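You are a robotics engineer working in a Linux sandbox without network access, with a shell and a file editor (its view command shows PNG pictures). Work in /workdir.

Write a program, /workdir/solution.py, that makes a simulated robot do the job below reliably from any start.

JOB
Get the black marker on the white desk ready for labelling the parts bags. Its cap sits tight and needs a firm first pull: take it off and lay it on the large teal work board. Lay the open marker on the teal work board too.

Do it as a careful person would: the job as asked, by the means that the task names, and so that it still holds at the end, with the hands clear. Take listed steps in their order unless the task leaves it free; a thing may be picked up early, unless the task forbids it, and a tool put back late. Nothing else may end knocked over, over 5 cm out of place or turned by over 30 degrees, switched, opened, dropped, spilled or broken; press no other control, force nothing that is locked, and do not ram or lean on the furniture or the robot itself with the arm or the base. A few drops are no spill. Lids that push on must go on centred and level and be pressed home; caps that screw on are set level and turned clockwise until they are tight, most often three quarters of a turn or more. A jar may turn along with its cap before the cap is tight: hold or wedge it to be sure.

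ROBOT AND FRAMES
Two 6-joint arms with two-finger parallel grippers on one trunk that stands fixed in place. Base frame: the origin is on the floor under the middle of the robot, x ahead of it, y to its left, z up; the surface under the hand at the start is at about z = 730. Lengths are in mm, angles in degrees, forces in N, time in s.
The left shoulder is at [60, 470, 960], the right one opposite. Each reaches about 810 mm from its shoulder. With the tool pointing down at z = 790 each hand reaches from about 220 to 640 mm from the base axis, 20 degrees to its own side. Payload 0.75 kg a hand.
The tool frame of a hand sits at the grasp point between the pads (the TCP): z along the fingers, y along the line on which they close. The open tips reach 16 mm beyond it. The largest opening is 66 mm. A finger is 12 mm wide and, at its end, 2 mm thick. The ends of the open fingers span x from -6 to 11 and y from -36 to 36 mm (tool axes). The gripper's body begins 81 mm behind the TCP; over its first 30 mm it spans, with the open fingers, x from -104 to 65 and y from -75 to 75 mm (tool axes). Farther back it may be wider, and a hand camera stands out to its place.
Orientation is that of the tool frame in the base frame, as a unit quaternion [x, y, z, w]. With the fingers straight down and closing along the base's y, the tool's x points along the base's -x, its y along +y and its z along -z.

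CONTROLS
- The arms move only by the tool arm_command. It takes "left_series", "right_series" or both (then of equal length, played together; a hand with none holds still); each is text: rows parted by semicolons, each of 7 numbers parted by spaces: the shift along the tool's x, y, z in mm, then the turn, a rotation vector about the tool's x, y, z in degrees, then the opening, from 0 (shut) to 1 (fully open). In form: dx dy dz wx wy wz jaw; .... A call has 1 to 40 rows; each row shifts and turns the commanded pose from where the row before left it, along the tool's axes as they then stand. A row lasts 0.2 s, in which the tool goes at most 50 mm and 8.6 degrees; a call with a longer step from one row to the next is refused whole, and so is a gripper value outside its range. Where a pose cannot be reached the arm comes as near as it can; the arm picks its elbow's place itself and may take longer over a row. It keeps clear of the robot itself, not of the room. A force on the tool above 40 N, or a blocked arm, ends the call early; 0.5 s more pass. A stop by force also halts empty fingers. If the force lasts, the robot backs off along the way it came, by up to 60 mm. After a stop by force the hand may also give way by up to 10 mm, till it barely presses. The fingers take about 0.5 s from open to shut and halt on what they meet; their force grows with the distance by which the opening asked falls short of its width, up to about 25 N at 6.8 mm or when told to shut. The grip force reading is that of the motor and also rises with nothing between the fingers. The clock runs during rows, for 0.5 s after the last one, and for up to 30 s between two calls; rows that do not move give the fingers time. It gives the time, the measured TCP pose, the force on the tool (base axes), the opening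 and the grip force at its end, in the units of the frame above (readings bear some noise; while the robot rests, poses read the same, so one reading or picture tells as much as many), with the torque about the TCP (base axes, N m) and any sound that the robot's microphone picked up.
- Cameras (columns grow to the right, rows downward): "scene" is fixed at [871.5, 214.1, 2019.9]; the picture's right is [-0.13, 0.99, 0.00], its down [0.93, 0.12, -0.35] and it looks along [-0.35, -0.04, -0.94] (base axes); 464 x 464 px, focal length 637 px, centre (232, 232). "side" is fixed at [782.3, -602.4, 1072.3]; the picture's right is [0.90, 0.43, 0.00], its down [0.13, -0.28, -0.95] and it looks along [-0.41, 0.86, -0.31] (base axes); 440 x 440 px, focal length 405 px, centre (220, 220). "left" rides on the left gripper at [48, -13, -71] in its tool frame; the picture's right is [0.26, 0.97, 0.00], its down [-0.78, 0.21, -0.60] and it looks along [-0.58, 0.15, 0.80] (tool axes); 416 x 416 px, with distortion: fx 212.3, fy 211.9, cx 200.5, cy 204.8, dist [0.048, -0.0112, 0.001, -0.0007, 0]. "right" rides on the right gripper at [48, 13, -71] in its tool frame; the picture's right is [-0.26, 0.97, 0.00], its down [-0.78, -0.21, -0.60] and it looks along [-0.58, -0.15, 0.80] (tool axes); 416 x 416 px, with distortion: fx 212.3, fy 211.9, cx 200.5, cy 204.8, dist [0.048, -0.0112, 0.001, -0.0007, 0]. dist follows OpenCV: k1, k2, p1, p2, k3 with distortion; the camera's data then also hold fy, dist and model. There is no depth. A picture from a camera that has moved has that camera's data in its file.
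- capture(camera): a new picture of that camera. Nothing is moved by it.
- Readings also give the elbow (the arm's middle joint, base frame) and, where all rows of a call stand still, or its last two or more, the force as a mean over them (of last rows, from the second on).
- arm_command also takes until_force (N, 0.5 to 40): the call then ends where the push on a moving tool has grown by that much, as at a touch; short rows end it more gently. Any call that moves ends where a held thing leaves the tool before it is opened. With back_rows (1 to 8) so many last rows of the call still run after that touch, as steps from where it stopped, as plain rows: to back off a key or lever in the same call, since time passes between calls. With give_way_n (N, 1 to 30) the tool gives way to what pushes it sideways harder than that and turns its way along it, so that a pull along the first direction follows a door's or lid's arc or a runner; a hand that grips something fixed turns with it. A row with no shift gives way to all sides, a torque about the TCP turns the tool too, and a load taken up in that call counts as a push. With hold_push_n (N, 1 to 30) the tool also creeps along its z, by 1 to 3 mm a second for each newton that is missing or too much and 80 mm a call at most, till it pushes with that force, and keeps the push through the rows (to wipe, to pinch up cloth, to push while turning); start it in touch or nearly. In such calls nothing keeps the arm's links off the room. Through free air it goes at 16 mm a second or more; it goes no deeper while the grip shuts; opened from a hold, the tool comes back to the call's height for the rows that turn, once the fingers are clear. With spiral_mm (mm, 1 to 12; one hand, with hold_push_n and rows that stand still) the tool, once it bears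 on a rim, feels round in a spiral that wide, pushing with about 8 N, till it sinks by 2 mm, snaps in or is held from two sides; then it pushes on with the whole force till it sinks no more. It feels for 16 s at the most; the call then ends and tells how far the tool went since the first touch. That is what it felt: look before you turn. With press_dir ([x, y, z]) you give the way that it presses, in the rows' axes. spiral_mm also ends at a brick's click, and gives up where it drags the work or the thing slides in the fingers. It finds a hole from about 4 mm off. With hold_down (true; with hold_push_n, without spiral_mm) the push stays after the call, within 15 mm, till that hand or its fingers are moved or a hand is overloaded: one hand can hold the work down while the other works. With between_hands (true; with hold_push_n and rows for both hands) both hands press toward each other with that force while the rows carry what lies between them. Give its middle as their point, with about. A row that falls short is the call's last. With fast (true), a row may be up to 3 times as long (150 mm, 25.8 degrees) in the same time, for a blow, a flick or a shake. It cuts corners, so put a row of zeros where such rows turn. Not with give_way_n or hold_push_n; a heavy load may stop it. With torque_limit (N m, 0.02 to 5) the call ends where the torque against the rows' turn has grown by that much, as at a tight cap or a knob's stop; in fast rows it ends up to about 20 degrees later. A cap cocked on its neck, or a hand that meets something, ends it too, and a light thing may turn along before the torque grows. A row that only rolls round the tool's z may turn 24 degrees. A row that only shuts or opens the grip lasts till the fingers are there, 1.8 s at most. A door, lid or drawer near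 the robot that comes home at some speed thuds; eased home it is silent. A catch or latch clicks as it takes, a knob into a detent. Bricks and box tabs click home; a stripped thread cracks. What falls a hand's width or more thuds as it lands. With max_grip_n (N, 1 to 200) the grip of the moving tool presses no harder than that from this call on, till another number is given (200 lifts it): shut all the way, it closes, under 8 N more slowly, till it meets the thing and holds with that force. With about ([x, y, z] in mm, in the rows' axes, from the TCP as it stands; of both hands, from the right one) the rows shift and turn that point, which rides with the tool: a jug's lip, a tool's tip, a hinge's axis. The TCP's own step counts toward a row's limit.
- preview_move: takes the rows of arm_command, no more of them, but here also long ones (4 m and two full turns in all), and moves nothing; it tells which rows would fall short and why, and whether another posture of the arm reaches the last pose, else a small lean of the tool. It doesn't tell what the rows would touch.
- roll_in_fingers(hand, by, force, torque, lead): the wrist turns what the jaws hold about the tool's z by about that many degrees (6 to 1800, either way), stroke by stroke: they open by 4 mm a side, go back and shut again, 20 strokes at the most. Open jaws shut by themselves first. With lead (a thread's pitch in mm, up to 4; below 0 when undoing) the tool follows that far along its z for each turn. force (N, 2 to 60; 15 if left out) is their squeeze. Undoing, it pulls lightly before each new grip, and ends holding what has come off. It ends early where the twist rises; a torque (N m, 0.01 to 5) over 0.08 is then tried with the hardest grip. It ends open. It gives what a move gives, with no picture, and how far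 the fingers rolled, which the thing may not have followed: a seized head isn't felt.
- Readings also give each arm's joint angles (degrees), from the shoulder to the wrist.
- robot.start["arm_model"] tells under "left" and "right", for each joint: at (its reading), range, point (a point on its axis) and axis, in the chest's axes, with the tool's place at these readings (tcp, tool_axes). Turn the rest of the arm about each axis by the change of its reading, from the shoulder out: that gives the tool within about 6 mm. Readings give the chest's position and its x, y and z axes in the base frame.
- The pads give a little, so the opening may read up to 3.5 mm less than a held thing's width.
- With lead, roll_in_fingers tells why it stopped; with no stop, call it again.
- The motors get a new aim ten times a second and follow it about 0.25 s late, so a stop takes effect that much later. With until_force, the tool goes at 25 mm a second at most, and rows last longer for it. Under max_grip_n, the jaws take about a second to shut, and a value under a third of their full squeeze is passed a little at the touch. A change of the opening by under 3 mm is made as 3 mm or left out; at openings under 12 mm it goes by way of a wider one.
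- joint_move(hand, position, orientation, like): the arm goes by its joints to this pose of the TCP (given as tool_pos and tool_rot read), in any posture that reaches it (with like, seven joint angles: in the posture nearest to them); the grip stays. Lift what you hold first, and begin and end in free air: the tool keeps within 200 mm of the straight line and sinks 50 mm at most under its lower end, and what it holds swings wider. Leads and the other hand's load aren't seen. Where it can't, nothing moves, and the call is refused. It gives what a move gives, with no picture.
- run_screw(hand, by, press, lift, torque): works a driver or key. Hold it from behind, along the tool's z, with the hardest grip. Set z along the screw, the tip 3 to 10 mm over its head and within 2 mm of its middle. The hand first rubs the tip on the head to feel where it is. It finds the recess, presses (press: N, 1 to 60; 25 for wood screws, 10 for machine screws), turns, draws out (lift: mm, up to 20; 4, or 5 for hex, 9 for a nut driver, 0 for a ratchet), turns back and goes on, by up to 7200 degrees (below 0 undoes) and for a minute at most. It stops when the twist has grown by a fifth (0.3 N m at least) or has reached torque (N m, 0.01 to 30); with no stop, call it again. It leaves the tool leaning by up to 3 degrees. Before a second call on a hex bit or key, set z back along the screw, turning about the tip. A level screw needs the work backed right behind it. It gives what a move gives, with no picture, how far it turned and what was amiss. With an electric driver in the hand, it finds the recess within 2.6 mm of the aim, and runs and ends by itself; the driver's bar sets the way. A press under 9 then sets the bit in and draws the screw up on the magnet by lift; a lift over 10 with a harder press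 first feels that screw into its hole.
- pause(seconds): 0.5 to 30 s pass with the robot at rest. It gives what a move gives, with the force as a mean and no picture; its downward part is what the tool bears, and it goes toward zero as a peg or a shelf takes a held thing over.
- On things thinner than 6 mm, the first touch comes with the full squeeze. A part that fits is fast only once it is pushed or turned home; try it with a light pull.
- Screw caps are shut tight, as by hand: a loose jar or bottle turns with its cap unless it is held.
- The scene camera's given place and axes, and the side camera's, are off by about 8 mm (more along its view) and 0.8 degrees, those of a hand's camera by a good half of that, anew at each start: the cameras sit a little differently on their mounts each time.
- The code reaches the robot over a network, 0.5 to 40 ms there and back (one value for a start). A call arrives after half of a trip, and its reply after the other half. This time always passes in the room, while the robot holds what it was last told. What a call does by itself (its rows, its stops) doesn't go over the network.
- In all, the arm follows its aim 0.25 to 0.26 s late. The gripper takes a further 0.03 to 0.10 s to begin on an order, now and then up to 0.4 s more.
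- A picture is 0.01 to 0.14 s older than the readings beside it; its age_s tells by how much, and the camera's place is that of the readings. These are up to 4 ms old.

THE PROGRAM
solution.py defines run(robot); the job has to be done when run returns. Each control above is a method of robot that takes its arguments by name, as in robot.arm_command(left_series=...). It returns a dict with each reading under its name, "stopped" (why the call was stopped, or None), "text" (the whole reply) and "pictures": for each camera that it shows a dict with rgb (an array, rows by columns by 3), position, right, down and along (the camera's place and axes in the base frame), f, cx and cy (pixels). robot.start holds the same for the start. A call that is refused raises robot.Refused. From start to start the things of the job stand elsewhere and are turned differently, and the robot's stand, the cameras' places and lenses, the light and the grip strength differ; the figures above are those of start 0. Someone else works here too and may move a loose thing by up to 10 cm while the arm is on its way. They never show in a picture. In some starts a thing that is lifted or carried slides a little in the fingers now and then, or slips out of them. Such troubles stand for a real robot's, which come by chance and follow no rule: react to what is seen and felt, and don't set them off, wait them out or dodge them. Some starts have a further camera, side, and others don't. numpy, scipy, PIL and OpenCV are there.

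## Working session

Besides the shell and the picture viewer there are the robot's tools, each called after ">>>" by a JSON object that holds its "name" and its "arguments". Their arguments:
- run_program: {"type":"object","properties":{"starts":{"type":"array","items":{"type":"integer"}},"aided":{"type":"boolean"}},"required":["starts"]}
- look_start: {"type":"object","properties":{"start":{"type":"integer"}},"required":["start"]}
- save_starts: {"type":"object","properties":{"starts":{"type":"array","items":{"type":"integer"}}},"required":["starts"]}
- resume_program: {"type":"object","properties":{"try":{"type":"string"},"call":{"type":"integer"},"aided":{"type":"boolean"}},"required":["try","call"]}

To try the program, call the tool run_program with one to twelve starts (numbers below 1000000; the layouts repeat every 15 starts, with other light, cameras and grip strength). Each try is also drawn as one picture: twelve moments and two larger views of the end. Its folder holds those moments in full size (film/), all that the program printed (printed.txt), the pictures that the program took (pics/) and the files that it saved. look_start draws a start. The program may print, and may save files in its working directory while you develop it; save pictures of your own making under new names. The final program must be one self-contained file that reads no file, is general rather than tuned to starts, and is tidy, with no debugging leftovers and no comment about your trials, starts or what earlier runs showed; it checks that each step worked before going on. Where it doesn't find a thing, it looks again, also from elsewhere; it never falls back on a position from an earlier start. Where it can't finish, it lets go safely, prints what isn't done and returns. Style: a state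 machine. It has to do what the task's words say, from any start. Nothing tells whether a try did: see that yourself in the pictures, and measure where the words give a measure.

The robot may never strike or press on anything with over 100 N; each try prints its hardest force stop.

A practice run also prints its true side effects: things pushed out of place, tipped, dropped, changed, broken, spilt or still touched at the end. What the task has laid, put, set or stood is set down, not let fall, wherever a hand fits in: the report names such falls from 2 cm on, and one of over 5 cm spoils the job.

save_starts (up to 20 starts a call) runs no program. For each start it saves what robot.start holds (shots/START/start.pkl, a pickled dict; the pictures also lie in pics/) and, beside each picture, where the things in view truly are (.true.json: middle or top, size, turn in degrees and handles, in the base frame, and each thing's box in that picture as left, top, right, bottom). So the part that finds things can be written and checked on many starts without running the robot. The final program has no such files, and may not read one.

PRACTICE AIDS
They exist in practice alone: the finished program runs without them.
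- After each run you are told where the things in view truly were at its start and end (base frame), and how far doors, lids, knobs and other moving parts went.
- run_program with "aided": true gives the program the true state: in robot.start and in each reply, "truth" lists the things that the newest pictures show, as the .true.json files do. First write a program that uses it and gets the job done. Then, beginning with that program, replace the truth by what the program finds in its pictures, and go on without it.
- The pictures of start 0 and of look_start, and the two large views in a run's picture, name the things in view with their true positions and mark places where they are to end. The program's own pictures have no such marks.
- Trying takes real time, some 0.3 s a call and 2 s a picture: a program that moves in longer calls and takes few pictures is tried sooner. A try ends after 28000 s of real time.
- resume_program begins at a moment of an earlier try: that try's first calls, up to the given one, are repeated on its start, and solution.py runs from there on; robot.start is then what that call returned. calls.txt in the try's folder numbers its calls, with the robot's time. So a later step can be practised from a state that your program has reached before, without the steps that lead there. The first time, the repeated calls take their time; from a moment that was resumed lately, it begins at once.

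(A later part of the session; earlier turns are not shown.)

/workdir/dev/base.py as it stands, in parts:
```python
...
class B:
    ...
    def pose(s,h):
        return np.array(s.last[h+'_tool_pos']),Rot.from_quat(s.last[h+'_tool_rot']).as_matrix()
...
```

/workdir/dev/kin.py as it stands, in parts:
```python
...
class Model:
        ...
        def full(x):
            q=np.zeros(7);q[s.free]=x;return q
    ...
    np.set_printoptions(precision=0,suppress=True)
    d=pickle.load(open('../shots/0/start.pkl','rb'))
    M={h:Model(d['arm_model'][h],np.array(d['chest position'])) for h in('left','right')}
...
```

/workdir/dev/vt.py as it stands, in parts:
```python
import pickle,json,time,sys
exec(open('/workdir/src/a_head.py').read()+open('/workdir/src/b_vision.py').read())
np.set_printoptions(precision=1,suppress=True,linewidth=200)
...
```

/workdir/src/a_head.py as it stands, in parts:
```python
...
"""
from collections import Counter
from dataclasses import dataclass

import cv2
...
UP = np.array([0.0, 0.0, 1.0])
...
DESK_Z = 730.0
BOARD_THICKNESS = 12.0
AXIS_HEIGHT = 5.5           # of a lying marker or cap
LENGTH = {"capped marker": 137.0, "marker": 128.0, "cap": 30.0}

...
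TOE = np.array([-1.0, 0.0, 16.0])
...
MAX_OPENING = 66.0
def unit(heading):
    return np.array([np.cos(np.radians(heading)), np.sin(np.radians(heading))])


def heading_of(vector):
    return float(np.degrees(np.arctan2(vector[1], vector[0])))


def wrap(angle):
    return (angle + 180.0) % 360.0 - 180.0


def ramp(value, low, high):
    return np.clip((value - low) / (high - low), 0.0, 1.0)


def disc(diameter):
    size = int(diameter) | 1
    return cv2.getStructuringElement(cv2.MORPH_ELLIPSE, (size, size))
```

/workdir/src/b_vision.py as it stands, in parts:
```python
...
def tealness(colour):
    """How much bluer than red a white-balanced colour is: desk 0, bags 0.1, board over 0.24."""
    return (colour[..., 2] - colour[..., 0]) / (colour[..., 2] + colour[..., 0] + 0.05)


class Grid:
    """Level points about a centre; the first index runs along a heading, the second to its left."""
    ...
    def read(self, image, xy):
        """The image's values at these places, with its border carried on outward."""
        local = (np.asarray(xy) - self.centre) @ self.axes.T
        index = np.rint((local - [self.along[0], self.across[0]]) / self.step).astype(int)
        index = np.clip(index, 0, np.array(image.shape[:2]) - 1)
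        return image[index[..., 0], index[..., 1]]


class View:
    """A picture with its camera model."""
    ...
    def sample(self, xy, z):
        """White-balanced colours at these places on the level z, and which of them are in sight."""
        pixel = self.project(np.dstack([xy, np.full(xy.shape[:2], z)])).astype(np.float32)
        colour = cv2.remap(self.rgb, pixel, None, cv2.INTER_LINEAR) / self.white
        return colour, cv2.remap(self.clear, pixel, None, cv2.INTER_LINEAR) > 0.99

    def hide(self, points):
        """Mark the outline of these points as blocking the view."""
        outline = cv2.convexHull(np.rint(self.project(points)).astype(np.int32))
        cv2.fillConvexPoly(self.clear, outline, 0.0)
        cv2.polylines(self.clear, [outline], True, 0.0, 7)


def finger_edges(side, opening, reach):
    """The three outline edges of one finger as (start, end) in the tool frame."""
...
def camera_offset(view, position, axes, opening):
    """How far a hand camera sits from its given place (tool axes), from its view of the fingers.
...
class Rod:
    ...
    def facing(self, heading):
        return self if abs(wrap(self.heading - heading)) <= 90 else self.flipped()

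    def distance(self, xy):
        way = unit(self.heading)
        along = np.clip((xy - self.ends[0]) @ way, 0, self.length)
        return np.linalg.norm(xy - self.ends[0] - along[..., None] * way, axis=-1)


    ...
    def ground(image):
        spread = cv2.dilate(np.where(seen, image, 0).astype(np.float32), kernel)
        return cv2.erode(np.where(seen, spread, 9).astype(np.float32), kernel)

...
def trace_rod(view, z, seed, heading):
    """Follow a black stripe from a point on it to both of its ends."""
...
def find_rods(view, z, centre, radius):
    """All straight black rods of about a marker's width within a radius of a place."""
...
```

View /tmp/a.png

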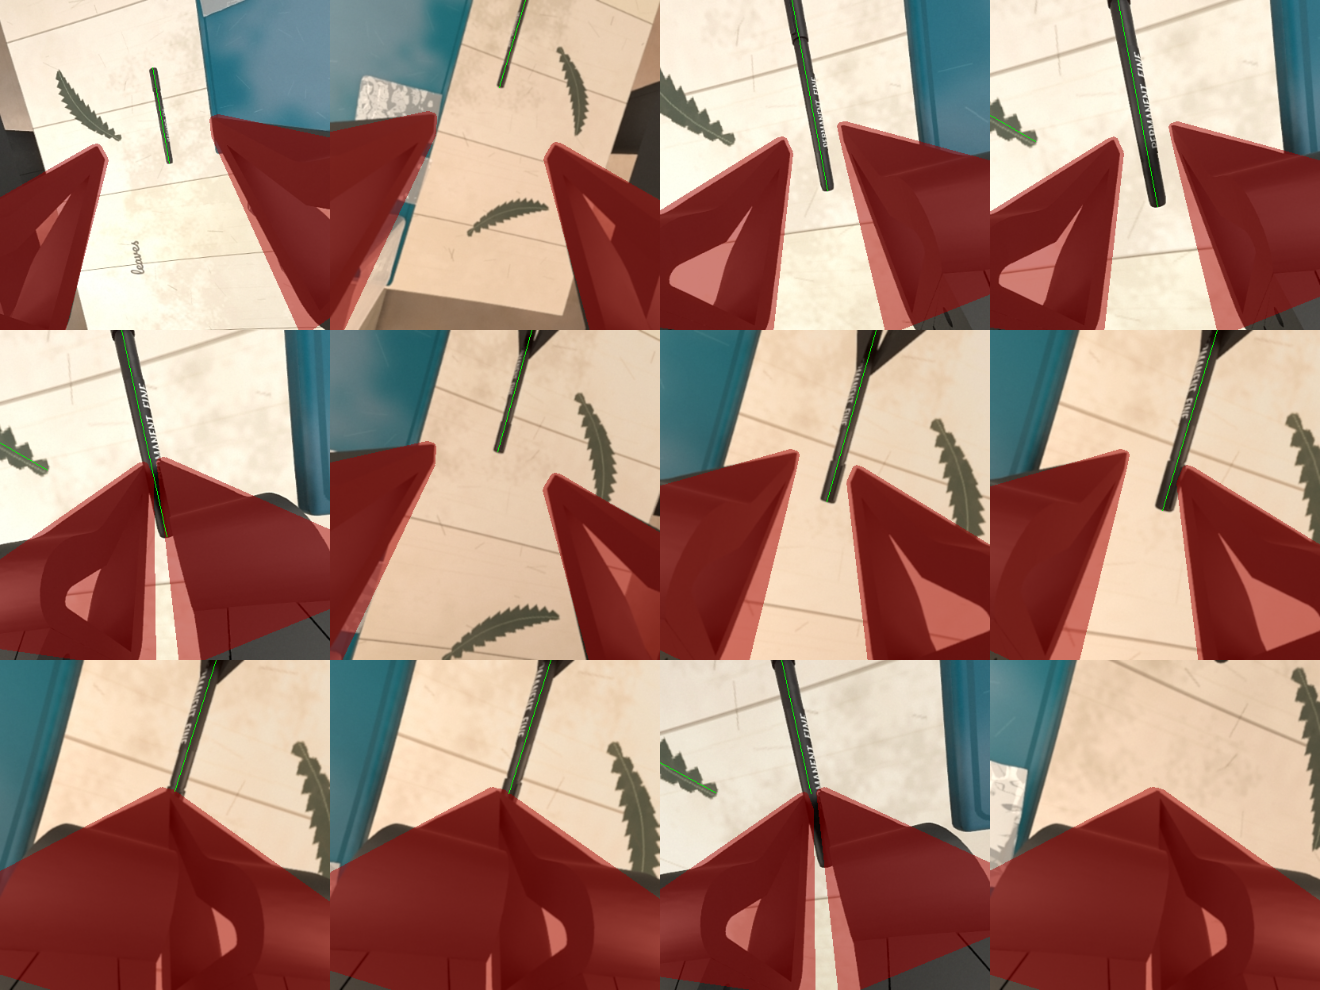

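```bash
cd /workdir/src; cat > c_motion.py <<'E'


# ---------------------------------------------------------------------------------- moving

LEAN = 35.0                 # of a working hand from upright, fingers toward its heading
MOUNT_BEHIND = 150.0        # how far behind the toe the hand's low bracket hangs
LOOK_HEIGHT = 110.0         # toe heights over the surface
AIM_HEIGHT = 26.0
CARRY_HEIGHT = 16.0
PARK = {"left": ((330.0, 270.0, 880.0), -90.0), "right": ((330.0, -270.0, 880.0), 90.0)}
PARK_LEAN = 15.0
NARROW_OPENING = 32.0
HOLDING_RANGE = (5.5, 16.0)


class Setback(Exception):
    """A step did not work."""


def tool_axes(heading, lean=LEAN):
    """The tool's axes (columns) when it leans toward a heading with its camera on top."""
    angles = np.stack(np.broadcast_arrays(heading, 180.0 - lean, 180.0), -1)
    return Rotation.from_euler("ZYZ", angles, degrees=True).as_matrix()


class Kinematics:
    """One arm's geometry; every method takes many postures at once."""
    SHOULDER, ELBOW, FOREARM, WRIST, ROLL = 1, 3, 4, 5, 6

    def __init__(self, model, chest, chest_axes):
        to_base = np.array(chest_axes, float)
        self.home = np.array(model["at"], float)
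        self.low, self.high = np.array(model["range"], float).T
        self.moving = np.flatnonzero(self.high > self.low)
        self.points = chest + np.array(model["point"]) @ to_base
        self.hinges = np.array(model["axis"]) @ to_base
        self.tcp = chest + np.array(model["tcp"]) @ to_base
        self.axes = Rotation.from_matrix((np.array(model["tool_axes"]) @ to_base).T).as_matrix()

    def forward(self, joints):
        """TCP, tool axes, and each moving joint's point and axis."""
        turn, shift = np.tile(np.eye(3), (len(joints), 1, 1)), np.zeros((len(joints), 3))
        points, hinges = [], []
        for j in self.moving:
            points.append(turn @ self.points[j] + shift)
            hinges.append(turn @ self.hinges[j])
            angle = np.radians(joints[:, j] - self.home[j])
            turn = turn @ Rotation.from_rotvec(np.outer(angle, self.hinges[j])).as_matrix()
            shift = points[-1] - turn @ self.points[j]
        return turn @ self.tcp + shift, turn @ self.axes, np.stack(points, 1), np.stack(hinges, 1)

    def solve(self, toes, axes):
        """Joint angles for these toe poses, and which are well within the arm's ranges."""
        toes = np.atleast_2d(toes)
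        axes = np.broadcast_to(axes, (len(toes), 3, 3))
        wanted = toes - axes @ TOE
        joints = np.tile(self.home, (len(toes), 1))
        for _ in range(16):
            tcp, now, points, hinges = self.forward(joints)
            twist = Rotation.from_matrix(axes @ now.transpose(0, 2, 1)).as_rotvec()
            error = np.hstack([(wanted - tcp) / 200, twist])
            rates = np.dstack([np.cross(hinges, tcp[:, None] - points) / 200, hinges])
            step = np.linalg.solve(rates @ rates.transpose(0, 2, 1) + 2e-3 * np.eye(6), rates @ error[..., None])[..., 0]
            joints[:, self.moving] += np.degrees(step / np.maximum(1, abs(step).max(1, keepdims=True) / 0.6))
            joints[:, self.ELBOW] = np.clip(joints[:, self.ELBOW], 10, 170)
        flipped = joints[:, self.WRIST] < 0
        joints[flipped, self.WRIST] *= -1
        joints[np.ix_(flipped, [self.FOREARM, self.ROLL])] += 180
        joints = wrap(joints)
        room = np.minimum(joints - self.low, self.high - joints)[:, self.moving].min(1)
        return joints, (abs(error).max(1) < 0.01) & (room > 3) & (joints[:, self.WRIST] > 12)


class Rig:
    """The robot's latest readings, and moves of one or both arms."""

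    def __init__(self, robot):
        self.robot = robot
        self.readings = dict(robot.start)
        self.arms = {side: Arm(self, side) for side in ("left", "right")}

    def other(self, arm):
        return self.arms["left" if arm.side == "right" else "right"]

    def capture(self, camera):
        reply = self.robot.capture(camera=camera)
        self.readings.update(reply)
        return View(reply["pictures"][camera])

    def follow(self, paths):
        """Play paths of (TCP, axes), one per arm and equally long, as steps from the present pose."""
        series = {arm.side + "_series": arm.rows(path) for arm, path in paths.items()}
        count = len(next(iter(series.values())))
        for first in range(0, count, 40):
            reply = self.robot.arm_command(**{name: "; ".join(rows[first:first + 40]) for name, rows in series.items()})
            self.readings.update(reply)
            for arm in self.arms.values():
                arm.check_hold()
            if reply["stopped"]:
                raise Setback(reply["stopped"])

    def shift(self, shifts, pace=12.0):
        """Move arms straight by these amounts, at so many mm a row."""
        count = int(max(np.linalg.norm(shift) for shift in shifts.values()) / pace) + 1
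        self.follow({arm: arm.line(shift, 0.0, count) for arm, shift in shifts.items()})

    def rise(self, heights):
        """Raise arms until their toes are at these heights; joint friction swallows the first steps."""
        for _ in range(14):
            lack = {arm: z - arm.toe[2] for arm, z in heights.items() if z - arm.toe[2] > 1.0}
            if not lack:
                return
            self.shift({arm: UP * max(gap, 4.0) for arm, gap in lack.items()})
        raise Setback("a hand does not rise")


class Arm:
    """One arm with its gripper and hand camera."""

    def __init__(self, rig, side):
        start = rig.robot.start
        self.rig, self.side = rig, side
        self.model = Kinematics(start["arm_model"][side], np.array(start["chest position"]), start["chest axes"])
        self.jaw = 1.0
        self.holds = None           # name of the thing in the fingers
        self.camera_shift, self.camera_fit = np.zeros(3), 0.0
        self.height_error = 0.0     # read minus true height, learnt by touch
        self.views = []             # recent (view, toe) pairs

    def reading(self, name):
        return np.array(self.rig.readings[f"{self.side}_{name}"], float)

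    @property
    def axes(self):
        return Rotation.from_quat(self.reading("tool_rot")).as_matrix()

    @property
    def toe(self):
        return self.reading("tool_pos") + self.axes @ TOE

    @property
    def heading(self):
        return heading_of(self.axes[:, 0])

    @property
    def opening(self):
        return float(self.reading("width"))

    def look(self):
        """A picture from the hand camera, set right by the fingertips and with the fingers masked."""
        view = self.rig.capture(self.side)
        position, axes = self.reading("tool_pos"), self.axes
        if self.camera_fit < 0.85 and self.opening > MAX_OPENING - 2:
            shift, fit = camera_offset(view, position, axes, self.opening)
            if fit > max(self.camera_fit, 0.5):
                self.camera_shift, self.camera_fit = shift, fit
        view.origin += axes @ self.camera_shift
        for side in (-1, 1):
            view.hide(position + finger_edges(side, self.opening, 75.0).reshape(-1, 3) @ axes.T)
        self.views = self.views[-7:] + [(view, self.toe)]
        return view

    def outline(self):
        """Points that enclose the hand, the forearm and the upper arm."""
        joints = self.model.forward(self.reading("joint angles")[None])[2][0]
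        cube = np.array([[x, y, z] for x in (-1, 1) for y in (-1, 1) for z in (-1, 1)])
        hand = np.vstack([cube * [30, 55, 20], cube * [110, 95, 60] + [-20, 0, -130]])
        return [self.reading("tool_pos") + hand @ self.axes.T,
                np.vstack([joints[4] + 65 * cube, joints[2] + 65 * cube]),
                np.vstack([joints[2] + 65 * cube, joints[1] + 65 * cube])]

    def line(self, shift, turn, count):
        """A path that shifts the toe and turns the hand about the upright through it."""
        path = []
        for part in np.linspace(0, 1, count + 1):
            axes = Rotation.from_euler("z", part * turn, degrees=True).as_matrix() @ self.axes
            path.append((self.toe + part * np.asarray(shift) - axes @ TOE, axes))
        return path

    def rows(self, path):
        rows = []
        for (here, axes), (there, new_axes) in zip(path, path[1:]):
            turn = Rotation.from_matrix(axes.T @ new_axes).as_rotvec(degrees=True)
            rows.append(" ".join(f"{value:.3f}" for value in (*(axes.T @ (there - here)), *turn, self.jaw)))
        return rows

    def move(self, shift, turn=0.0, pace=12.0):
        count = int(max(np.linalg.norm(shift) / pace, abs(turn) / 5)) + 1
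        self.rig.follow({self: self.line(shift, turn, count)})

    def check_hold(self):
        if self.holds and self.opening < HOLDING_RANGE[0]:
            lost, self.holds = self.holds, None
            raise Setback(f"the {lost} left the {self.side} hand")

    def set_opening(self, opening, rows=1):
        """Move the fingers to an opening in so many even steps."""
        first = self.opening if self.jaw == 0 else self.jaw * MAX_OPENING
        for width in np.linspace(first, opening, rows + 1)[1:]:
            self.jaw = float(np.clip(width / MAX_OPENING, 0, 1))
            self.rig.follow({self: self.line(np.zeros(3), 0.0, 2)})

    def grip(self, name):
        self.set_opening(0.0)
        if not HOLDING_RANGE[0] < self.opening < HOLDING_RANGE[1]:
            raise Setback(f"the {self.side} hand missed the {name}")
        self.holds = name

    def release(self):
        self.holds = None
        self.set_opening(NARROW_OPENING, rows=3)

    def travel(self, toe, heading, lean=LEAN):
        """Swing the empty hand through the air to a pose, joint by joint, never dipping on the way."""
        goal, fine = self.model.solve(toe, tool_axes(heading, lean))
        if not fine[0]:
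            raise Setback(f"the {self.side} hand cannot reach {np.round(toe)}")
        start = self.reading("joint angles")
        count = int(abs(goal[0] - start).max() / 7) + 2
        while True:
            tcp, axes = self.model.forward(np.linspace(start, goal[0], count + 1))[:2]
            turns = Rotation.from_matrix(axes[:-1].transpose(0, 2, 1) @ axes[1:]).magnitude()
            if np.degrees(turns.max()) < 8 and np.linalg.norm(np.diff(tcp, axis=0), axis=1).max() < 30:
                break
            count += 2
        tcp[:, 2] = np.maximum(tcp[:, 2], np.linspace(tcp[0, 2], tcp[-1, 2], count + 1))
        self.rig.follow({self: list(zip(tcp, axes))})

    def back_off(self):
        """Go straight up from the work and open fully."""
        self.rig.rise({self: DESK_Z + BOARD_THICKNESS + 30})
        self.jaw = 1.0
        self.move(UP * max(DESK_Z + LOOK_HEIGHT - self.toe[2], 0.0), pace=25.0)

    def park(self):
        toe, heading = PARK[self.side]
        if np.linalg.norm(self.toe - toe) > 35:
            self.back_off()
            self.travel(np.array(toe), heading, PARK_LEAN)

    def sink(self, xy, z, heading):
        """Go down to a height while steering the toe over a place."""
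        for _ in range(12):
            miss, gap = xy - self.toe[:2], self.toe[2] - z
            turn = wrap(heading - self.heading)
            if gap < 2 and np.linalg.norm(miss) < 1.5 and abs(turn) < 2:
                return
            drop = gap if gap < 30 else gap - 15
            self.move([*miss, -max(drop, 0.0)], turn if abs(turn) > 1 else 0.0)

    def touch_down(self, xy, level):
        """Feel down to the surface in short steps, then take the push off without lifting."""
        free_force, stalled = None, 0.0
        while self.toe[2] > level + self.height_error - 22:
            before = self.toe[2]
            step = 4.0 if before > level + self.height_error + 14 else 2.0
            steer = np.clip(0.6 * (xy - self.toe[:2]), -2, 2) if stalled < 1.5 else np.zeros(2)
            self.move([*steer, -step])
            progress, force = before - self.toe[2], self.reading("contact_force")[2]
            if progress > 0.6 * step:
                free_force = force if free_force is None else max(force, free_force - 0.5)
                stalled = 0.0
                continue
            stalled += step - progress
            pressing = free_force is not None and force > free_force + 3.5 and stalled > 3
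            if pressing or stalled > (10 if free_force is not None else 36):
                self.move(UP * min(stalled - 1.0, 8.0))
                return
        raise Setback(f"the {self.side} hand felt no surface")

    def carry(self, xy, z, heading):
        """Take the held thing to a place in short legs, holding a height against the joints' play."""
        for _ in range(40):
            way, turn = xy - self.toe[:2], wrap(heading - self.heading)
            if np.linalg.norm(way) < 4 and abs(turn) < 3:
                return
            part = 1 / max(1.0, np.linalg.norm(way) / 22, abs(turn) / 15)
            self.move([*(part * way), z - self.toe[2]], part * turn)
        raise Setback(f"the {self.side} hand does not get to its place")
E
cd /workdir; cat > dev/kt.py <<'E'
import pickle,time
exec(''.join(open('/workdir/src/'+f).read() for f in('a_head.py','b_vision.py','c_motion.py')))
np.set_printoptions(precision=1,suppress=True,linewidth=200)
class R: start=pickle.load(open('shots/0/start.pkl','rb'))
rig=Rig(R)
print(tool_axes(90.),tool_axes(0.,0.))
for s,a in rig.arms.items():
    print(s,a.model.solve(np.array(PARK[s][0]),tool_axes(PARK[s][1],PARK_LEAN)))
a=rig.arms['right']
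print(a.model.solve(np.array([[391,-22,730],[391,-22,840],[560,0,742.]]),tool_axes(np.array([90,90,60.]))))
ims=[]
for h in (60,75,90,120,150,180,-150,-120,-90,-60,-30,0,30,45):
    g=Grid((450,50),250,250,5);t=time.time()
    q,ok=a.model.solve(np.c_[g.xy.reshape(-1,2),np.full(g.xy.size//2,740.)],tool_axes(float(h)))
    q2,ok2=a.model.solve(np.c_[g.xy.reshape(-1,2),np.full(g.xy.size//2,840.)],tool_axes(float(h)))
    im=np.dstack([ok*255,ok2*255,ok*(q[:,6]>0)*255]).reshape(101,101,3).astype(np.uint8);im=cv2.resize(im,None,fx=2,fy=2,interpolation=0)
    cv2.rectangle(im,(int((-52+200)*.4),int((513-200)*.4)),(300,300),(0,128,255));cv2.line(im,(60,76),(115,76),(0,0,255),2);cv2.putText(im,str(h),(150,14),0,.5,(0,0,255));ims.append(im)
print(time.time()-t)
cv2.imwrite('/tmp/a.png',np.vstack([np.hstack(ims[:7]),np.hstack(ims[7:])]))
E
python3 dev/kt.py
```

```text
[[ 0.   1.   0. ]
 [ 0.8 -0.   0.6]
 [ 0.6  0.  -0.8]] [[ 1.  0.  0.]
 [ 0. -1.  0.]
 [ 0.  0. -1.]]
left (array([[ 28.3,   0.1,   0. , 124.7,  17.6,  49.3, 107.4]]), array([ True]))
right (array([[ 28.3,   0.1,   0. , 124.7,  17.5,  49.3, 107.4]]), array([ True]))
(array([[ 44.5,  46.1,   0. ,  90.5,  56.5,  29.4,  87.4],
       [ 44.5,  32.7,   0. ,  90.3,  41.2,  38.5, 105.7],
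       [ 39.7,  63.5,   0. ,  50.3,  20.6,  34.6, 145.9]]), array([ True,  True,  True]))
0.7998473644256592
```

View /tmp/a.png

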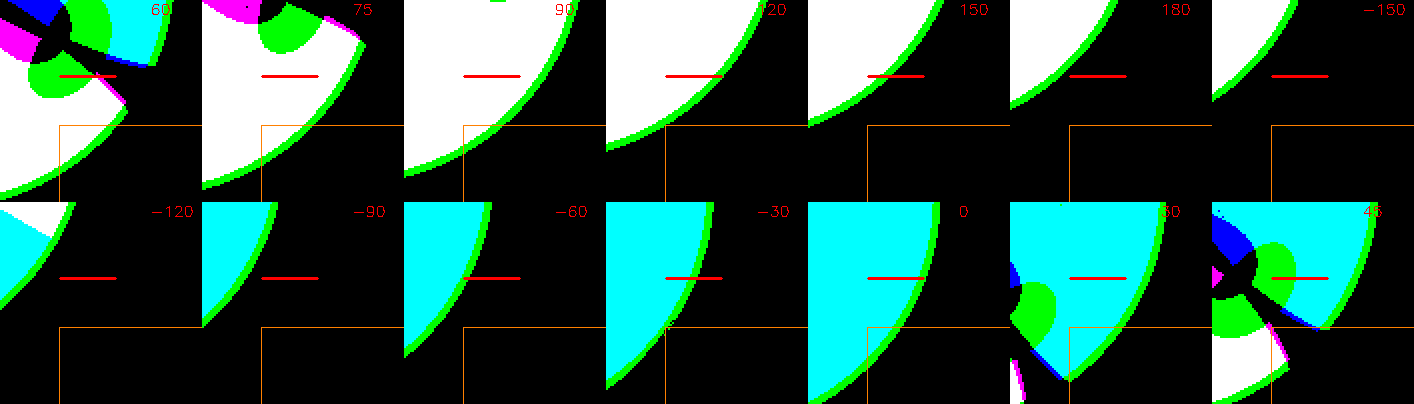

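```bash
cd /workdir/src; cat > d_plan.py <<'E'


# ---------------------------------------------------------------------------------- planning

TAIL_GRIP = 26.0            # how far from an end the fingers take hold
FRONT_GRIP = 46.0
CAP_GRIP = 15.0
PULL_STROKE = 30.0          # of each hand


@dataclass
class Thing:
    """The capped marker, the open marker or the cap as seen; a marker's first end is its tail."""
    name: str
    rod: Rod
    board_share: float      # how much of the ground round it is bare board

    @property
    def level(self):
        return DESK_Z + (BOARD_THICKNESS if self.board_share > 0.5 else 0.0)

    @property
    def on_board(self):
        return self.board_share > 0.85


def board_share(view, rod, z):
    grid = Grid(rod.centre, rod.length / 2 + 14, 14, 1.0, rod.heading)
    colour, seen = view.sample(grid.xy, z)
    gap = rod.distance(grid.xy)
    ring = seen & (gap > 9) & (gap < 13)
    return float(np.mean(tealness(cv2.blur(colour, (3, 3)))[ring] > 0.17)) if ring.any() else 0.0


def find_thing(view, names, centre, radius, height_error=0.0):
    """The rod near a place that best fits one of the named things, or None."""
    z = DESK_Z + height_error + AXIS_HEIGHT
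    best, least = None, 1.0
    for rod in find_rods(view, z, centre, radius):
        share = board_share(view, rod, z)
        if share > 0.5:
            level = z + BOARD_THICKNESS
            rod = trace_rod(view, level, view.shifted(rod.centre, z, level), rod.heading)
        if not rod or not all(rod.free):
            continue
        if rod.length < 70:
            name = "cap"
        else:
            if rod.end_widths[0] > rod.end_widths[1]:
                rod = rod.flipped()
            name = "capped marker" if "marker" not in names or rod.end_widths[1] > 1.08 * rod.width else "marker"
            if "capped marker" not in names:
                name = "marker"
            if name == "marker":
                rod = rod.flipped()
        misfit = abs(rod.length - LENGTH[name]) / (6 + 0.12 * LENGTH[name]) + (1 - rod.quality)
        if name in names and misfit < least:
            best, least = Thing(name, rod, share), misfit
    return best


class Ground:
    """A map from a fixed camera: the bare board, what stands on the board, and the bare desk."""

    def __init__(self, view):
        self.grid = Grid((560, 30), 400, 560, 2.0)
        colour, seen = view.sample(self.grid.xy, DESK_Z + BOARD_THICKNESS)
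        colour = cv2.GaussianBlur(colour, (0, 0), 1.0)
        teal = cv2.morphologyEx((seen & (tealness(colour) > 0.2)).astype(np.uint8), cv2.MORPH_OPEN, disc(3))
        count, labels, stats, _ = cv2.connectedComponentsWithStats(teal)
        areas = stats[1:, cv2.CC_STAT_AREA] * self.grid.step ** 2
        if count < 2 or areas.max() < 150 * 150:
            raise Setback("the work board is not in sight")
        self.board = labels == 1 + areas.argmax()
        outline = cv2.boxPoints(cv2.minAreaRect(cv2.findNonZero(self.board.astype(np.uint8))))
        whole = cv2.fillConvexPoly(np.zeros_like(teal), np.rint(outline).astype(np.int32), 1) > 0
        self.bags = cv2.morphologyEx((whole & ~self.board).astype(np.uint8), cv2.MORPH_OPEN, disc(13)) > 0
        pale = cv2.morphologyEx(colour.min(2), cv2.MORPH_CLOSE, disc(3)) > 0.62
        self.desk = seen & pale & ~whole & (abs(tealness(colour)) < 0.1)
        self.crowding = cv2.blur(self.bags.astype(np.float32), (45, 45))

    def room(self, area):
        """Distance from each place to the border of an area."""
        return cv2.distanceTransform(area.astype(np.uint8), cv2.DIST_L2, 5) * self.grid.step

    def mount_risk(self, toes, headings):
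        """How much of a hand's low bracket would hang over the bags."""
        return self.grid.read(self.crowding, toes - MOUNT_BEHIND * unit(headings).T)

    def offset(self, arm):
        """What to add to map places to get this arm's readings, from its views of the board."""
        evidence = np.zeros(self.board.shape, np.float32)
        for view, toe in arm.views:
            colour, seen = view.sample(self.grid.xy, DESK_Z + BOARD_THICKNESS + arm.height_error)
            vote = 2 * ramp(tealness(colour), 0.08, 0.24) - 1
            gap = np.linalg.norm(self.grid.xy - toe[:2], axis=-1)
            lit = seen & (colour.max(2) > 0.3) & (gap < 220)
            evidence += lit * vote / (1 + (gap / 90) ** 2) / (1 + ((toe[2] - DESK_Z) / 70) ** 2)
        span = 35
        expected = np.pad(2 * self.board.astype(np.float32) - 1, span, constant_values=-1)
        shifts = -Grid((0, 0), span * self.grid.step, span * self.grid.step, self.grid.step).xy
        match = cv2.matchTemplate(expected, evidence, cv2.TM_CCORR) - 0.3 * np.linalg.norm(shifts, axis=-1)
        return shifts[np.unravel_index(match.argmax(), match.shape)]


@dataclass
class Hold:
    """A way to take a thing: by this arm, from one end, the hand heading toward the other."""
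    arm: Arm
    thing: Thing
    rod: Rod                # runs along the hand's heading
    inset: float            # of the toe from the rod's first end
    lean: float = LEAN

    @property
    def toe(self):
        return self.rod.ends[0] + self.inset * unit(self.rod.heading)

    @property
    def extent(self):
        """Where the thing begins and ends, from the toe along the heading."""
        return -self.inset, LENGTH[self.thing.name] - self.inset

    def reachable(self, stroke=0.0):
        """Whether the arm can look, go down, and draw back by a stroke."""
        back = self.toe - stroke * unit(self.rod.heading)
        level = self.thing.level
        toes = [[*self.toe, level], [*self.toe, level + LOOK_HEIGHT], [*back, level + CARRY_HEIGHT]]
        return bool(self.arm.model.solve(np.array(toes), tool_axes(self.rod.heading, self.lean))[1].all())


@dataclass
class Spot:
    """Where to set a held thing down, in the map."""
    toe: np.ndarray
    heading: float
    merit: float


def uncapping_holds(rig, ground, marker):
    """Holds on the barrel and on the cap if both hands can work on the marker where it lies."""
    rod = marker.rod
    if abs(abs(rod.heading) - 90) > 28:
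        return None
    barrel_arm = rig.arms["right" if rod.heading > 0 else "left"]
    holds = Hold(barrel_arm, marker, rod, TAIL_GRIP), Hold(rig.other(barrel_arm), marker, rod.flipped(), CAP_GRIP)
    if all(hold.reachable(PULL_STROKE) and ground.mount_risk(hold.toe, hold.rod.heading) < 0.3 for hold in holds):
        return holds
    return None


def best_spot(ground, area, hold, extent, start, headings, offset=np.zeros(2)):
    """The spot in an area with ample room round the thing to which the arm can carry it, or None.

    start is the toe's place and heading now, offset takes map places to the arm's readings."""
    room = ground.room(area)
    places = ground.grid.xy[::3, ::3][room[::3, ::3] > 16]
    toes, turns = np.repeat(places, len(headings), 0), np.tile(headings, len(places))
    ways = unit(turns).T
    clearance = np.min([ground.grid.read(room, toes + along * ways) for along in np.linspace(*extent, 7)], 0)
    turning = wrap(turns - start[1])
    merit = (np.minimum(clearance, 42) - 0.03 * np.linalg.norm(toes + offset - start[0], axis=1)
             - 0.04 * abs(turning) - 12 * ground.mount_risk(toes, turns))
    model = hold.arm.model
    wrists = toes + offset - 200 * np.sin(np.radians(hold.lean)) * ways
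    fit = (clearance > 12) & (np.linalg.norm(wrists - model.points[model.SHOULDER, :2], axis=1) < 590)
    order = np.flatnonzero(fit)[np.argsort(-merit[fit])][:6000]
    parts = np.linspace(0, 1, 6)
    for batch in np.array_split(order, len(order) // 400 + 1):
        if not len(batch):
            break
        path = start[0] + parts[:, None, None] * (toes[batch] + offset - start[0])
        level = np.full(path.shape[:2], DESK_Z + BOARD_THICKNESS)
        axes = tool_axes((start[1] + np.outer(parts, turning[batch])).ravel(), hold.lean)
        joints, fine = model.solve(np.dstack([path, level]).reshape(-1, 3), axes)
        fine = fine.reshape(level.shape)[1:].all(0)
        smooth = abs(np.diff(joints.reshape(*level.shape, -1), axis=0)).max((0, 2)) < 60
        if (fine & smooth).any():
            pick = batch[np.argmax(fine & smooth)]
            return Spot(toes[pick], float(turns[pick]), float(merit[pick]))
    return None


def board_spot(ground, hold, extent, start, offset=np.zeros(2), keep_free=None):
    area = ground.board if keep_free is None else ground.board & (keep_free.distance(ground.grid.xy) > 20)
    return best_spot(ground, area, hold, extent, start, start[1] + np.arange(-100, 101, 5.0), offset)


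def desk_spot(ground, hold, extent, start, offset=np.zeros(2)):
    """A spot on the desk between the arms, the thing lying across the robot's front."""
    x, y = np.moveaxis(ground.grid.xy, -1, 0)
    between_arms = (x > 290) & (x < 470) & (abs(y) < 130)
    itself = hold.thing.rod.distance(ground.grid.xy + offset) < 25
    area = between_arms & (ground.desk | (itself & (ground.room(~ground.board) > 10)))
    return best_spot(ground, area, hold, extent, start, np.array([-90.0, 90.0]), offset)


def carrying_hold(rig, ground, thing, to_board):
    """The best one-handed hold for moving a thing, and whether it gets the thing to the board."""
    insets = (CAP_GRIP, CAP_GRIP) if thing.name == "cap" else (TAIL_GRIP, FRONT_GRIP)
    holds = [Hold(arm, thing, rod, inset, lean) for arm in rig.arms.values() for lean in (LEAN, 20.0)
             for rod, inset in zip((thing.rod, thing.rod.flipped()), insets)]
    holds = [hold for hold in holds if hold.reachable()]
    for find_spot in (board_spot, desk_spot) if to_board else (desk_spot,):
        rated = []
        for hold in holds:
            spot = find_spot(ground, hold, hold.extent, (hold.toe, hold.rod.heading))
            if spot:
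                rated.append((spot.merit - 30 * ground.mount_risk(hold.toe, hold.rod.heading) + 0.2 * hold.lean, hold))
        if rated:
            return max(rated, key=lambda pair: pair[0])[1], find_spot is board_spot
    raise Setback(f"no hand can move the {thing.name} from where it lies")
E
cat > e_job.py <<'E'


# ---------------------------------------------------------------------------------- the job

WORK_CENTRE = np.array([480.0, 30.0])
WORK_RADIUS = 330.0
MAX_SURVEYS = 12


class State(Enum):
    SURVEY = auto()         # find the things and decide what is still to do
    INSPECT = auto()        # look at the next thing with a hand camera and choose how to take it
    GRIP_BARREL = auto()
    GRIP_CAP = auto()
    PULL = auto()
    LAY_CAP = auto()
    LAY_MARKER = auto()
    MOVE_THING = auto()     # one hand brings a thing to the board, or to where both hands reach it
    RECOVER = auto()        # set down what is held and draw back
    DONE = auto()
    FAILED = auto()


class Job:
    """The state machine. Each state is a method of its name that returns the next state."""

    def __init__(self, robot):
        self.rig = Rig(robot)
        self.fixed_cameras = [name for name in ("scene", "side") if name in robot.start["pictures"]]
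        self.ground = None
        self.thing = None           # what is to be handled next
        self.holds = ()             # how
        self.to_board = False
        self.uncapped = False
        self.last_place = {}        # of the marker and of the cap
        self.to_do = "the cap is not off, and nothing is laid on the board"
        self.surveys = 0

    def run(self):
        state = State.SURVEY
        while state not in (State.DONE, State.FAILED):
            print(state.name)
            try:
                state = getattr(self, state.name.lower())()
            except (Setback, self.rig.robot.Refused) as setback:
                print("Setback:", setback)
                state = State.RECOVER
        print("Done: the cap and the open marker lie on the work board." if state is State.DONE
              else f"Not done: {self.to_do}.")

    # ---- states

    def survey(self):
        self.surveys += 1
        if self.surveys > MAX_SURVEYS:
            return State.FAILED
        self.park()
        view = self.fixed_view("scene")
        self.ground = Ground(view)
        names = ("marker",) if self.uncapped else ("capped marker", "marker") if "cap" in self.last_place else ("capped marker",)
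        marker = self.locate(view, names, self.last_place.get("marker", WORK_CENTRE), WORK_RADIUS)
        self.last_place["marker"] = marker.rod.centre
        self.thing = marker
        if marker.name == "capped marker":
            return State.INSPECT
        self.to_do = "the cap is off but not on the board"
        cap = self.locate(view, ("cap",), self.last_place["cap"], 160.0)
        self.uncapped = True
        self.last_place["cap"] = cap.rod.centre
        if not cap.on_board:
            self.thing = cap
            return State.INSPECT
        self.to_do = "the cap is on the board but the open marker is not"
        return State.DONE if marker.on_board else State.INSPECT

    def inspect(self):
        for _ in range(4):
            state = self.choose_holds()
            hold = self.holds[0]
            arm = hold.arm
            self.rig.other(arm).park()
            arm.travel(np.array([*hold.toe, DESK_Z + LOOK_HEIGHT]), hold.rod.heading, hold.lean)
            seen = find_thing(arm.look(), (self.thing.name,), self.thing.rod.centre, 130.0, arm.height_error)
            if not seen:
                raise Setback(f"the {self.thing.name} is not where it was")
            if seen.name == "cap":
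                seen.rod = seen.rod.facing(self.thing.rod.heading)
            moved = np.linalg.norm(seen.rod.centre - self.thing.rod.centre)
            turned = abs(wrap(seen.rod.heading - self.thing.rod.heading))
            self.thing = seen
            if moved < 50 and turned < 12:
                self.holds = tuple(replace(old, thing=seen, rod=seen.rod.facing(old.rod.heading)) for old in self.holds)
                return state
        raise Setback(f"the {self.thing.name} keeps moving")

    def grip_barrel(self):
        self.take(self.holds[0], "marker")
        return State.GRIP_CAP

    def grip_cap(self):
        barrel, cap = self.holds
        way = unit(barrel.arm.heading)
        ends = barrel.arm.toe[:2] + np.outer(barrel.extent, way)
        cap.rod = replace(barrel.rod, ends=ends).flipped()
        cap.arm.travel(np.array([*cap.toe, DESK_Z + LOOK_HEIGHT]), cap.rod.heading)
        self.take(cap, "cap", capture=30.0)
        return State.PULL

    def pull(self):
        barrel, cap = (hold.arm for hold in self.holds)
        self.last_place["cap"] = cap.toe[:2]
        rest = {arm: arm.toe[2] for arm in (barrel, cap)}
        span = np.linalg.norm(cap.toe - barrel.toe)
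        for height in (2.0, 10.0):
            self.rig.rise({arm: z + height for arm, z in rest.items()})
        way = np.append(unit(barrel.heading), 0.0)
        for _ in range(16):
            self.rig.shift({barrel: -6 * way, cap: 6 * way}, pace=4.0)
            if np.linalg.norm(cap.toe - barrel.toe) > span + 2 * PULL_STROKE:
                self.uncapped = True
                self.to_do = "the cap is off but not on the board"
                return State.LAY_CAP
        raise Setback("the cap does not come off")

    def lay_cap(self):
        barrel, cap = self.holds
        marker_extent = -barrel.inset, LENGTH["marker"] - barrel.inset
        offset = self.ground.offset(barrel.arm)
        spot = board_spot(self.ground, barrel, marker_extent, (barrel.arm.toe[:2], barrel.arm.heading), offset)
        keep_free = spot and replace(barrel.rod, ends=spot.toe + np.outer(marker_extent, unit(spot.heading)))
        rod = self.lay(cap, "cap", (-cap.inset, LENGTH["cap"] - cap.inset), keep_free)
        self.ground.board &= rod.distance(self.ground.grid.xy + self.ground.offset(cap.arm)) > 8
        self.to_do = "the cap is on the board but the open marker is not"
        cap.arm.park()
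        return State.LAY_MARKER

    def lay_marker(self):
        barrel = self.holds[0]
        self.lay(barrel, "marker", (-barrel.inset, LENGTH["marker"] - barrel.inset))
        return State.SURVEY

    def move_thing(self):
        hold = self.holds[0]
        name = "cap" if hold.thing.name == "cap" else "marker"
        self.take(hold, name)
        if self.to_board:
            self.lay(hold, name, hold.extent)
        else:
            arm = hold.arm
            offset = self.ground.offset(arm)
            spot = desk_spot(self.ground, hold, hold.extent, (arm.toe[:2], arm.heading), offset)
            if not spot:
                raise Setback(f"no room on the desk for the {name}")
            self.carry(arm, spot.toe + offset, spot.heading)
            self.set_down(arm, DESK_Z)
        return State.SURVEY

    def recover(self):
        for arm in self.rig.arms.values():
            try:
                if arm.holds:
                    self.set_down(arm, DESK_Z)
                arm.back_off()
            except (Setback, self.rig.robot.Refused) as setback:
                print("Setback:", setback)
        return State.SURVEY

    # ---- steps

    def park(self):
        for arm in self.rig.arms.values():
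            arm.park()

    def fixed_view(self, camera):
        return self.rig.capture(camera)

    def locate(self, view, names, centre, radius):
        thing = find_thing(view, names, centre, radius)
        if not thing:
            raise Setback(f"the {names[0]} is not in sight")
        return thing

    def choose_holds(self):
        """Decide how to take the next thing; returns the state that does it."""
        capped = self.thing.name == "capped marker"
        self.holds = capped and uncapping_holds(self.rig, self.ground, self.thing)
        if self.holds:
            return State.GRIP_BARREL
        hold, self.to_board = carrying_hold(self.rig, self.ground, self.thing, not capped)
        self.holds = (hold,)
        return State.MOVE_THING

    def aim(self, hold, z, capture):
        """Look again at the end of the rod that the hand is about to take."""
        view = hold.arm.look()
        way = unit(hold.rod.heading)
        found = []
        for rod in find_rods(view, z + AXIS_HEIGHT, hold.toe, capture + 12):
            rod = rod.facing(hold.rod.heading)
            long_enough = rod.length > 0.4 * LENGTH[hold.thing.name]
            if rod.free[0] and long_enough and unit(rod.heading) @ way > 0.9:
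                found.append((np.linalg.norm(rod.ends[0] - hold.rod.ends[0]), rod))
        moved, rod = min(found, key=lambda pair: pair[0], default=(np.inf, None))
        if moved > capture:
            raise Setback(f"the {hold.thing.name} is not where it was")
        hold.rod = rod

    def take(self, hold, name, capture=0.0):
        """Steer the fingers round a rod by sight, feel down to the surface, and grip."""
        arm, level = hold.arm, hold.thing.level
        if capture:
            self.aim(hold, level + arm.height_error, capture)
        arm.sink(hold.toe, level + arm.height_error + AIM_HEIGHT + 14, hold.rod.heading)
        self.aim(hold, level + arm.height_error, 22.0)
        arm.jaw = NARROW_OPENING / MAX_OPENING
        for _ in range(3):
            arm.sink(hold.toe, level + arm.height_error + AIM_HEIGHT, hold.rod.heading)
            arm.touch_down(hold.toe, level)
            self.aim(hold, arm.toe[2], 18.0)
            miss = Grid((0, 0), 0, 0, 1, hold.rod.heading).axes @ (hold.toe - arm.toe[:2])
            if abs(miss[0]) < 5 and abs(miss[1]) < 3.5:
                arm.height_error = float(np.clip(arm.toe[2] - level, -12, 12))
                hold.inset -= miss[0]
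                arm.grip(name)
                self.last_place[name] = hold.rod.centre
                return
            self.rig.rise({arm: arm.toe[2] + AIM_HEIGHT})
        raise Setback(f"the {arm.side} hand does not settle round the {name}")

    def carry(self, arm, xy, heading):
        z = DESK_Z + BOARD_THICKNESS + arm.height_error + CARRY_HEIGHT
        name = arm.holds
        try:
            self.rig.rise({arm: z})
            arm.carry(xy, z, heading)
        finally:
            self.last_place[name] = arm.toe[:2]

    def set_down(self, arm, level):
        self.last_place[arm.holds] = arm.toe[:2]
        arm.touch_down(arm.toe[:2], level)
        arm.release()
        self.rig.rise({arm: arm.toe[2] + AIM_HEIGHT})

    def lay(self, hold, name, extent, keep_free=None):
        """Carry the held thing to the bare board, set it down there, and see that it lies there."""
        arm = hold.arm
        for _ in range(3):
            offset = self.ground.offset(arm)
            spot = board_spot(self.ground, hold, extent, (arm.toe[:2], arm.heading), offset, keep_free)
            if not spot:
                raise Setback(f"no room within reach on the board for the {name}")
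            self.carry(arm, spot.toe + offset, spot.heading)
            arm.look()
            if np.linalg.norm(self.ground.offset(arm) - offset) < 9:
                break
        self.set_down(arm, DESK_Z + BOARD_THICKNESS)
        centre = arm.toe[:2] + np.mean(extent) * unit(arm.heading)
        arm.back_off()
        thing = find_thing(arm.look(), (name,), centre, 70.0, arm.height_error)
        if not thing or not thing.on_board:
            raise Setback(f"the {name} is not seen on the board")
        self.last_place[name] = thing.rod.centre
        return thing.rod


def run(robot):
    Job(robot).run()
E
python3 - <<'E'
import re
p='/workdir/src/a_head.py';s=open(p).read()
s=s.replace("from collections import Counter\nfrom dataclasses import dataclass\n","from dataclasses import dataclass, replace\nfrom enum import Enum, auto\n");open(p,'w').write(s)
p='/workdir/src/b_vision.py';s=open(p).read()
s=s.replace('''    def hide(self, points):''','''    def shifted(self, xy, z, new_z):
        """Where the line of sight through a place on one level meets another level."""
        return self.origin[:2] + (xy - self.origin[:2]) * (new_z - self.origin[2]) / (z - self.origin[2])

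    def hide(self, points):''');open(p,'w').write(s)
E
cd /workdir; cat > dev/hooks.py <<'E'


# ================= development hooks
import pickle, traceback, time as _time
np.set_printoptions(precision=1, suppress=True, linewidth=220)
_LOG = []
_F = open('trace.txt', 'w')
_print = print
def print(*a):
    _print(*a); _print(*a, file=_F)
def dbg(*a): _print('   ', *a, file=_F)
def _show(r): return f"[c={r.centre} h={r.heading:.1f} L={r.length:.1f} w={r.width:.1f} ew={np.array(r.end_widths)} free={r.free} q={r.quality:.2f}]"
class _Proxy:
    def __init__(s, r): s.r = r; s.start = r.start; s.Refused = r.Refused; s.n = 0; _LOG.append(('start', {}, r.start))
    def capture(s, **k):
        r = s.r.capture(**k); s.n += 1; _LOG.append(('capture', k, r)); dbg('#', s.n, 'capture', k['camera'], 'log', len(_LOG) - 1); return r
    def arm_command(s, **k):
        r = s.r.arm_command(**k); s.n += 1; _LOG.append(('arm', k, r))
        for h in ('left', 'right'):
            if h + '_series' in k:
                R = Rotation.from_quat(r[h + '_tool_rot']).as_matrix()
                rows = np.array([[float(x) for x in row.split()] for row in k[h + '_series'].split(';')])
                dbg(f"#{s.n} {h[0]} t={r['t']:.1f} d={R @ rows[:, :3].sum(0)} toe={np.array(r[h + '_tool_pos']) + R @ TOE} h={heading_of(R[:, 0]):.1f} F={np.array(r[h + '_contact_force'])} w={r[h + '_width']} g={r[h + '_grip_force']}", r['stopped'] or '', *[l for l in r['text'].split('\n') if ':' not in l or 'sound' in l or 'hear' in l])
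        return r
    def __getattr__(s, n): return getattr(s.r, n)
def _wrap(owner, name, fmt):
    f = owner[name] if isinstance(owner, dict) else getattr(owner, name)
    def g(*a, **k):
        t = _time.process_time(); r = f(*a, **k); dbg('>', name, fmt(a, r), f'({_time.process_time() - t:.1f}s)'); return r
    if isinstance(owner, dict): owner[name] = g
    else: setattr(owner, name, g)
_wrap(globals(), 'find_thing', lambda a, r: r and f'{r.name} {_show(r.rod)} share={r.board_share:.2f}')
_wrap(globals(), 'camera_offset', lambda a, r: r)
_wrap(globals(), 'best_spot', lambda a, r: (a[2].arm.side, a[2].lean, r))
_wrap(Ground, 'offset', lambda a, r: (a[1].side, r))
_wrap(Job, 'aim', lambda a, r: f'{_show(a[1].rod)} want={a[1].toe} miss={a[1].toe - a[1].arm.toe[:2]}')
_run = run
def run(robot):
    p = _Proxy(robot)
    try:
        if 'scenario' in globals(): scenario(p)
        else: _run(p)
    except Exception:
        print(traceback.format_exc())
    _F.close()
    pickle.dump(_LOG, open('log.pkl', 'wb'))
E
cat > build.sh <<'E'
#!/bin/sh
# build.sh [dev [scenario.py]]
cd /workdir; cat src/[a-e]_*.py > solution.py
[ -n "$1" ] && cat dev/hooks.py $2 >> solution.py
python3 -m py_compile solution.py
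E
chmod +x build.sh; ./build.sh dev
```

```text
(no output)
```

>>> {"name": "run_program", "arguments": {"starts": [6]}}

```text
start 6: the program ran to its end; ended at 118 s after 134 calls; force stops 0; side effects: none; picture: runs/004_start6/film.png
truly, at the start (base frame, mm): black marker middle [391.0, 14.0, 735.0], turned 0.0 degrees; work board middle [638.0, 178.0, 736.0], turned 89.0 degrees; open plastic bag middle [500.0, 355.0, 789.0]; small plastic bag middle [508.0, 248.0, 744.0]; remote back cover middle [530.0, -135.0, 742.0], turned 170.0 degrees; car remote middle [537.0, -136.0, 735.0], turned 170.0 degrees; small plastic bag middle [513.0, 165.0, 744.0]; remote back cover middle [560.0, -225.0, 742.0], turned -170.0 degrees; car remote middle [567.0, -224.0, 735.0], turned -170.0 degrees; marker cap middle [391.0, 72.0, 736.0], turned 0.0 degrees; remote back cover middle [625.0, -115.0, 742.0], turned 94.0 degrees; new remote shell middle [625.0, -122.0, 735.0], turned 94.0 degrees; coin cell middle [492.0, -365.0, 736.0], turned -90.0 degrees; plastic job tag middle [632.0, -230.0, 731.0], turned -94.0 degrees; bag of spare parts middle [700.0, 328.0, 772.0]; coin cell middle [489.0, -395.0, 736.0], turned -90.0 degrees
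truly, at the end (base frame, mm): black marker middle [542.0, 47.0, 747.0], turned -39.0 degrees; work board middle [634.0, 178.0, 736.0], turned 89.0 degrees; small plastic bag middle [505.0, 248.0, 744.0]; open plastic bag middle [514.0, 383.0, 789.0]; coin cell middle [492.0, -365.0, 736.0], turned -90.0 degrees; coin cell middle [489.0, -395.0, 736.0], turned -90.0 degrees; cell tray middle [490.0, -395.0, 733.0], turned 90.0 degrees; small plastic bag middle [510.0, 165.0, 744.0]; remote back cover middle [560.0, -225.0, 742.0], turned -170.0 degrees; remote back cover middle [530.0, -135.0, 742.0], turned 170.0 degrees; car remote middle [567.0, -224.0, 735.0], turned -170.0 degrees; car remote middle [537.0, -136.0, 735.0], turned 170.0 degrees; marker cap middle [593.0, 193.0, 748.0], turned -2.0 degrees; signal tester button middle [636.0, -325.0, 755.0], slid to -0.0 (shut 0.0, open 2.0); signal tester middle [630.0, -325.0, 741.0], turned -90.0 degrees; plastic job tag middle [632.0, -230.0, 731.0], turned -94.0 degrees
truly, parts that move: signal tester button slides from 0 (shut) to 2 (open) mm: -0 at the start, -0 to -0 on the way, -0 at the end; right desk drawer slides from 0 (shut) to 320 (open) mm: 0 at the start, 0 to 0 on the way, 0 at the end
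SURVEY
INSPECT
GRIP_BARREL
GRIP_CAP
PULL
LAY_CAP
LAY_MARKER
SURVEY
Done: the cap and the open marker lie on the work board.
```

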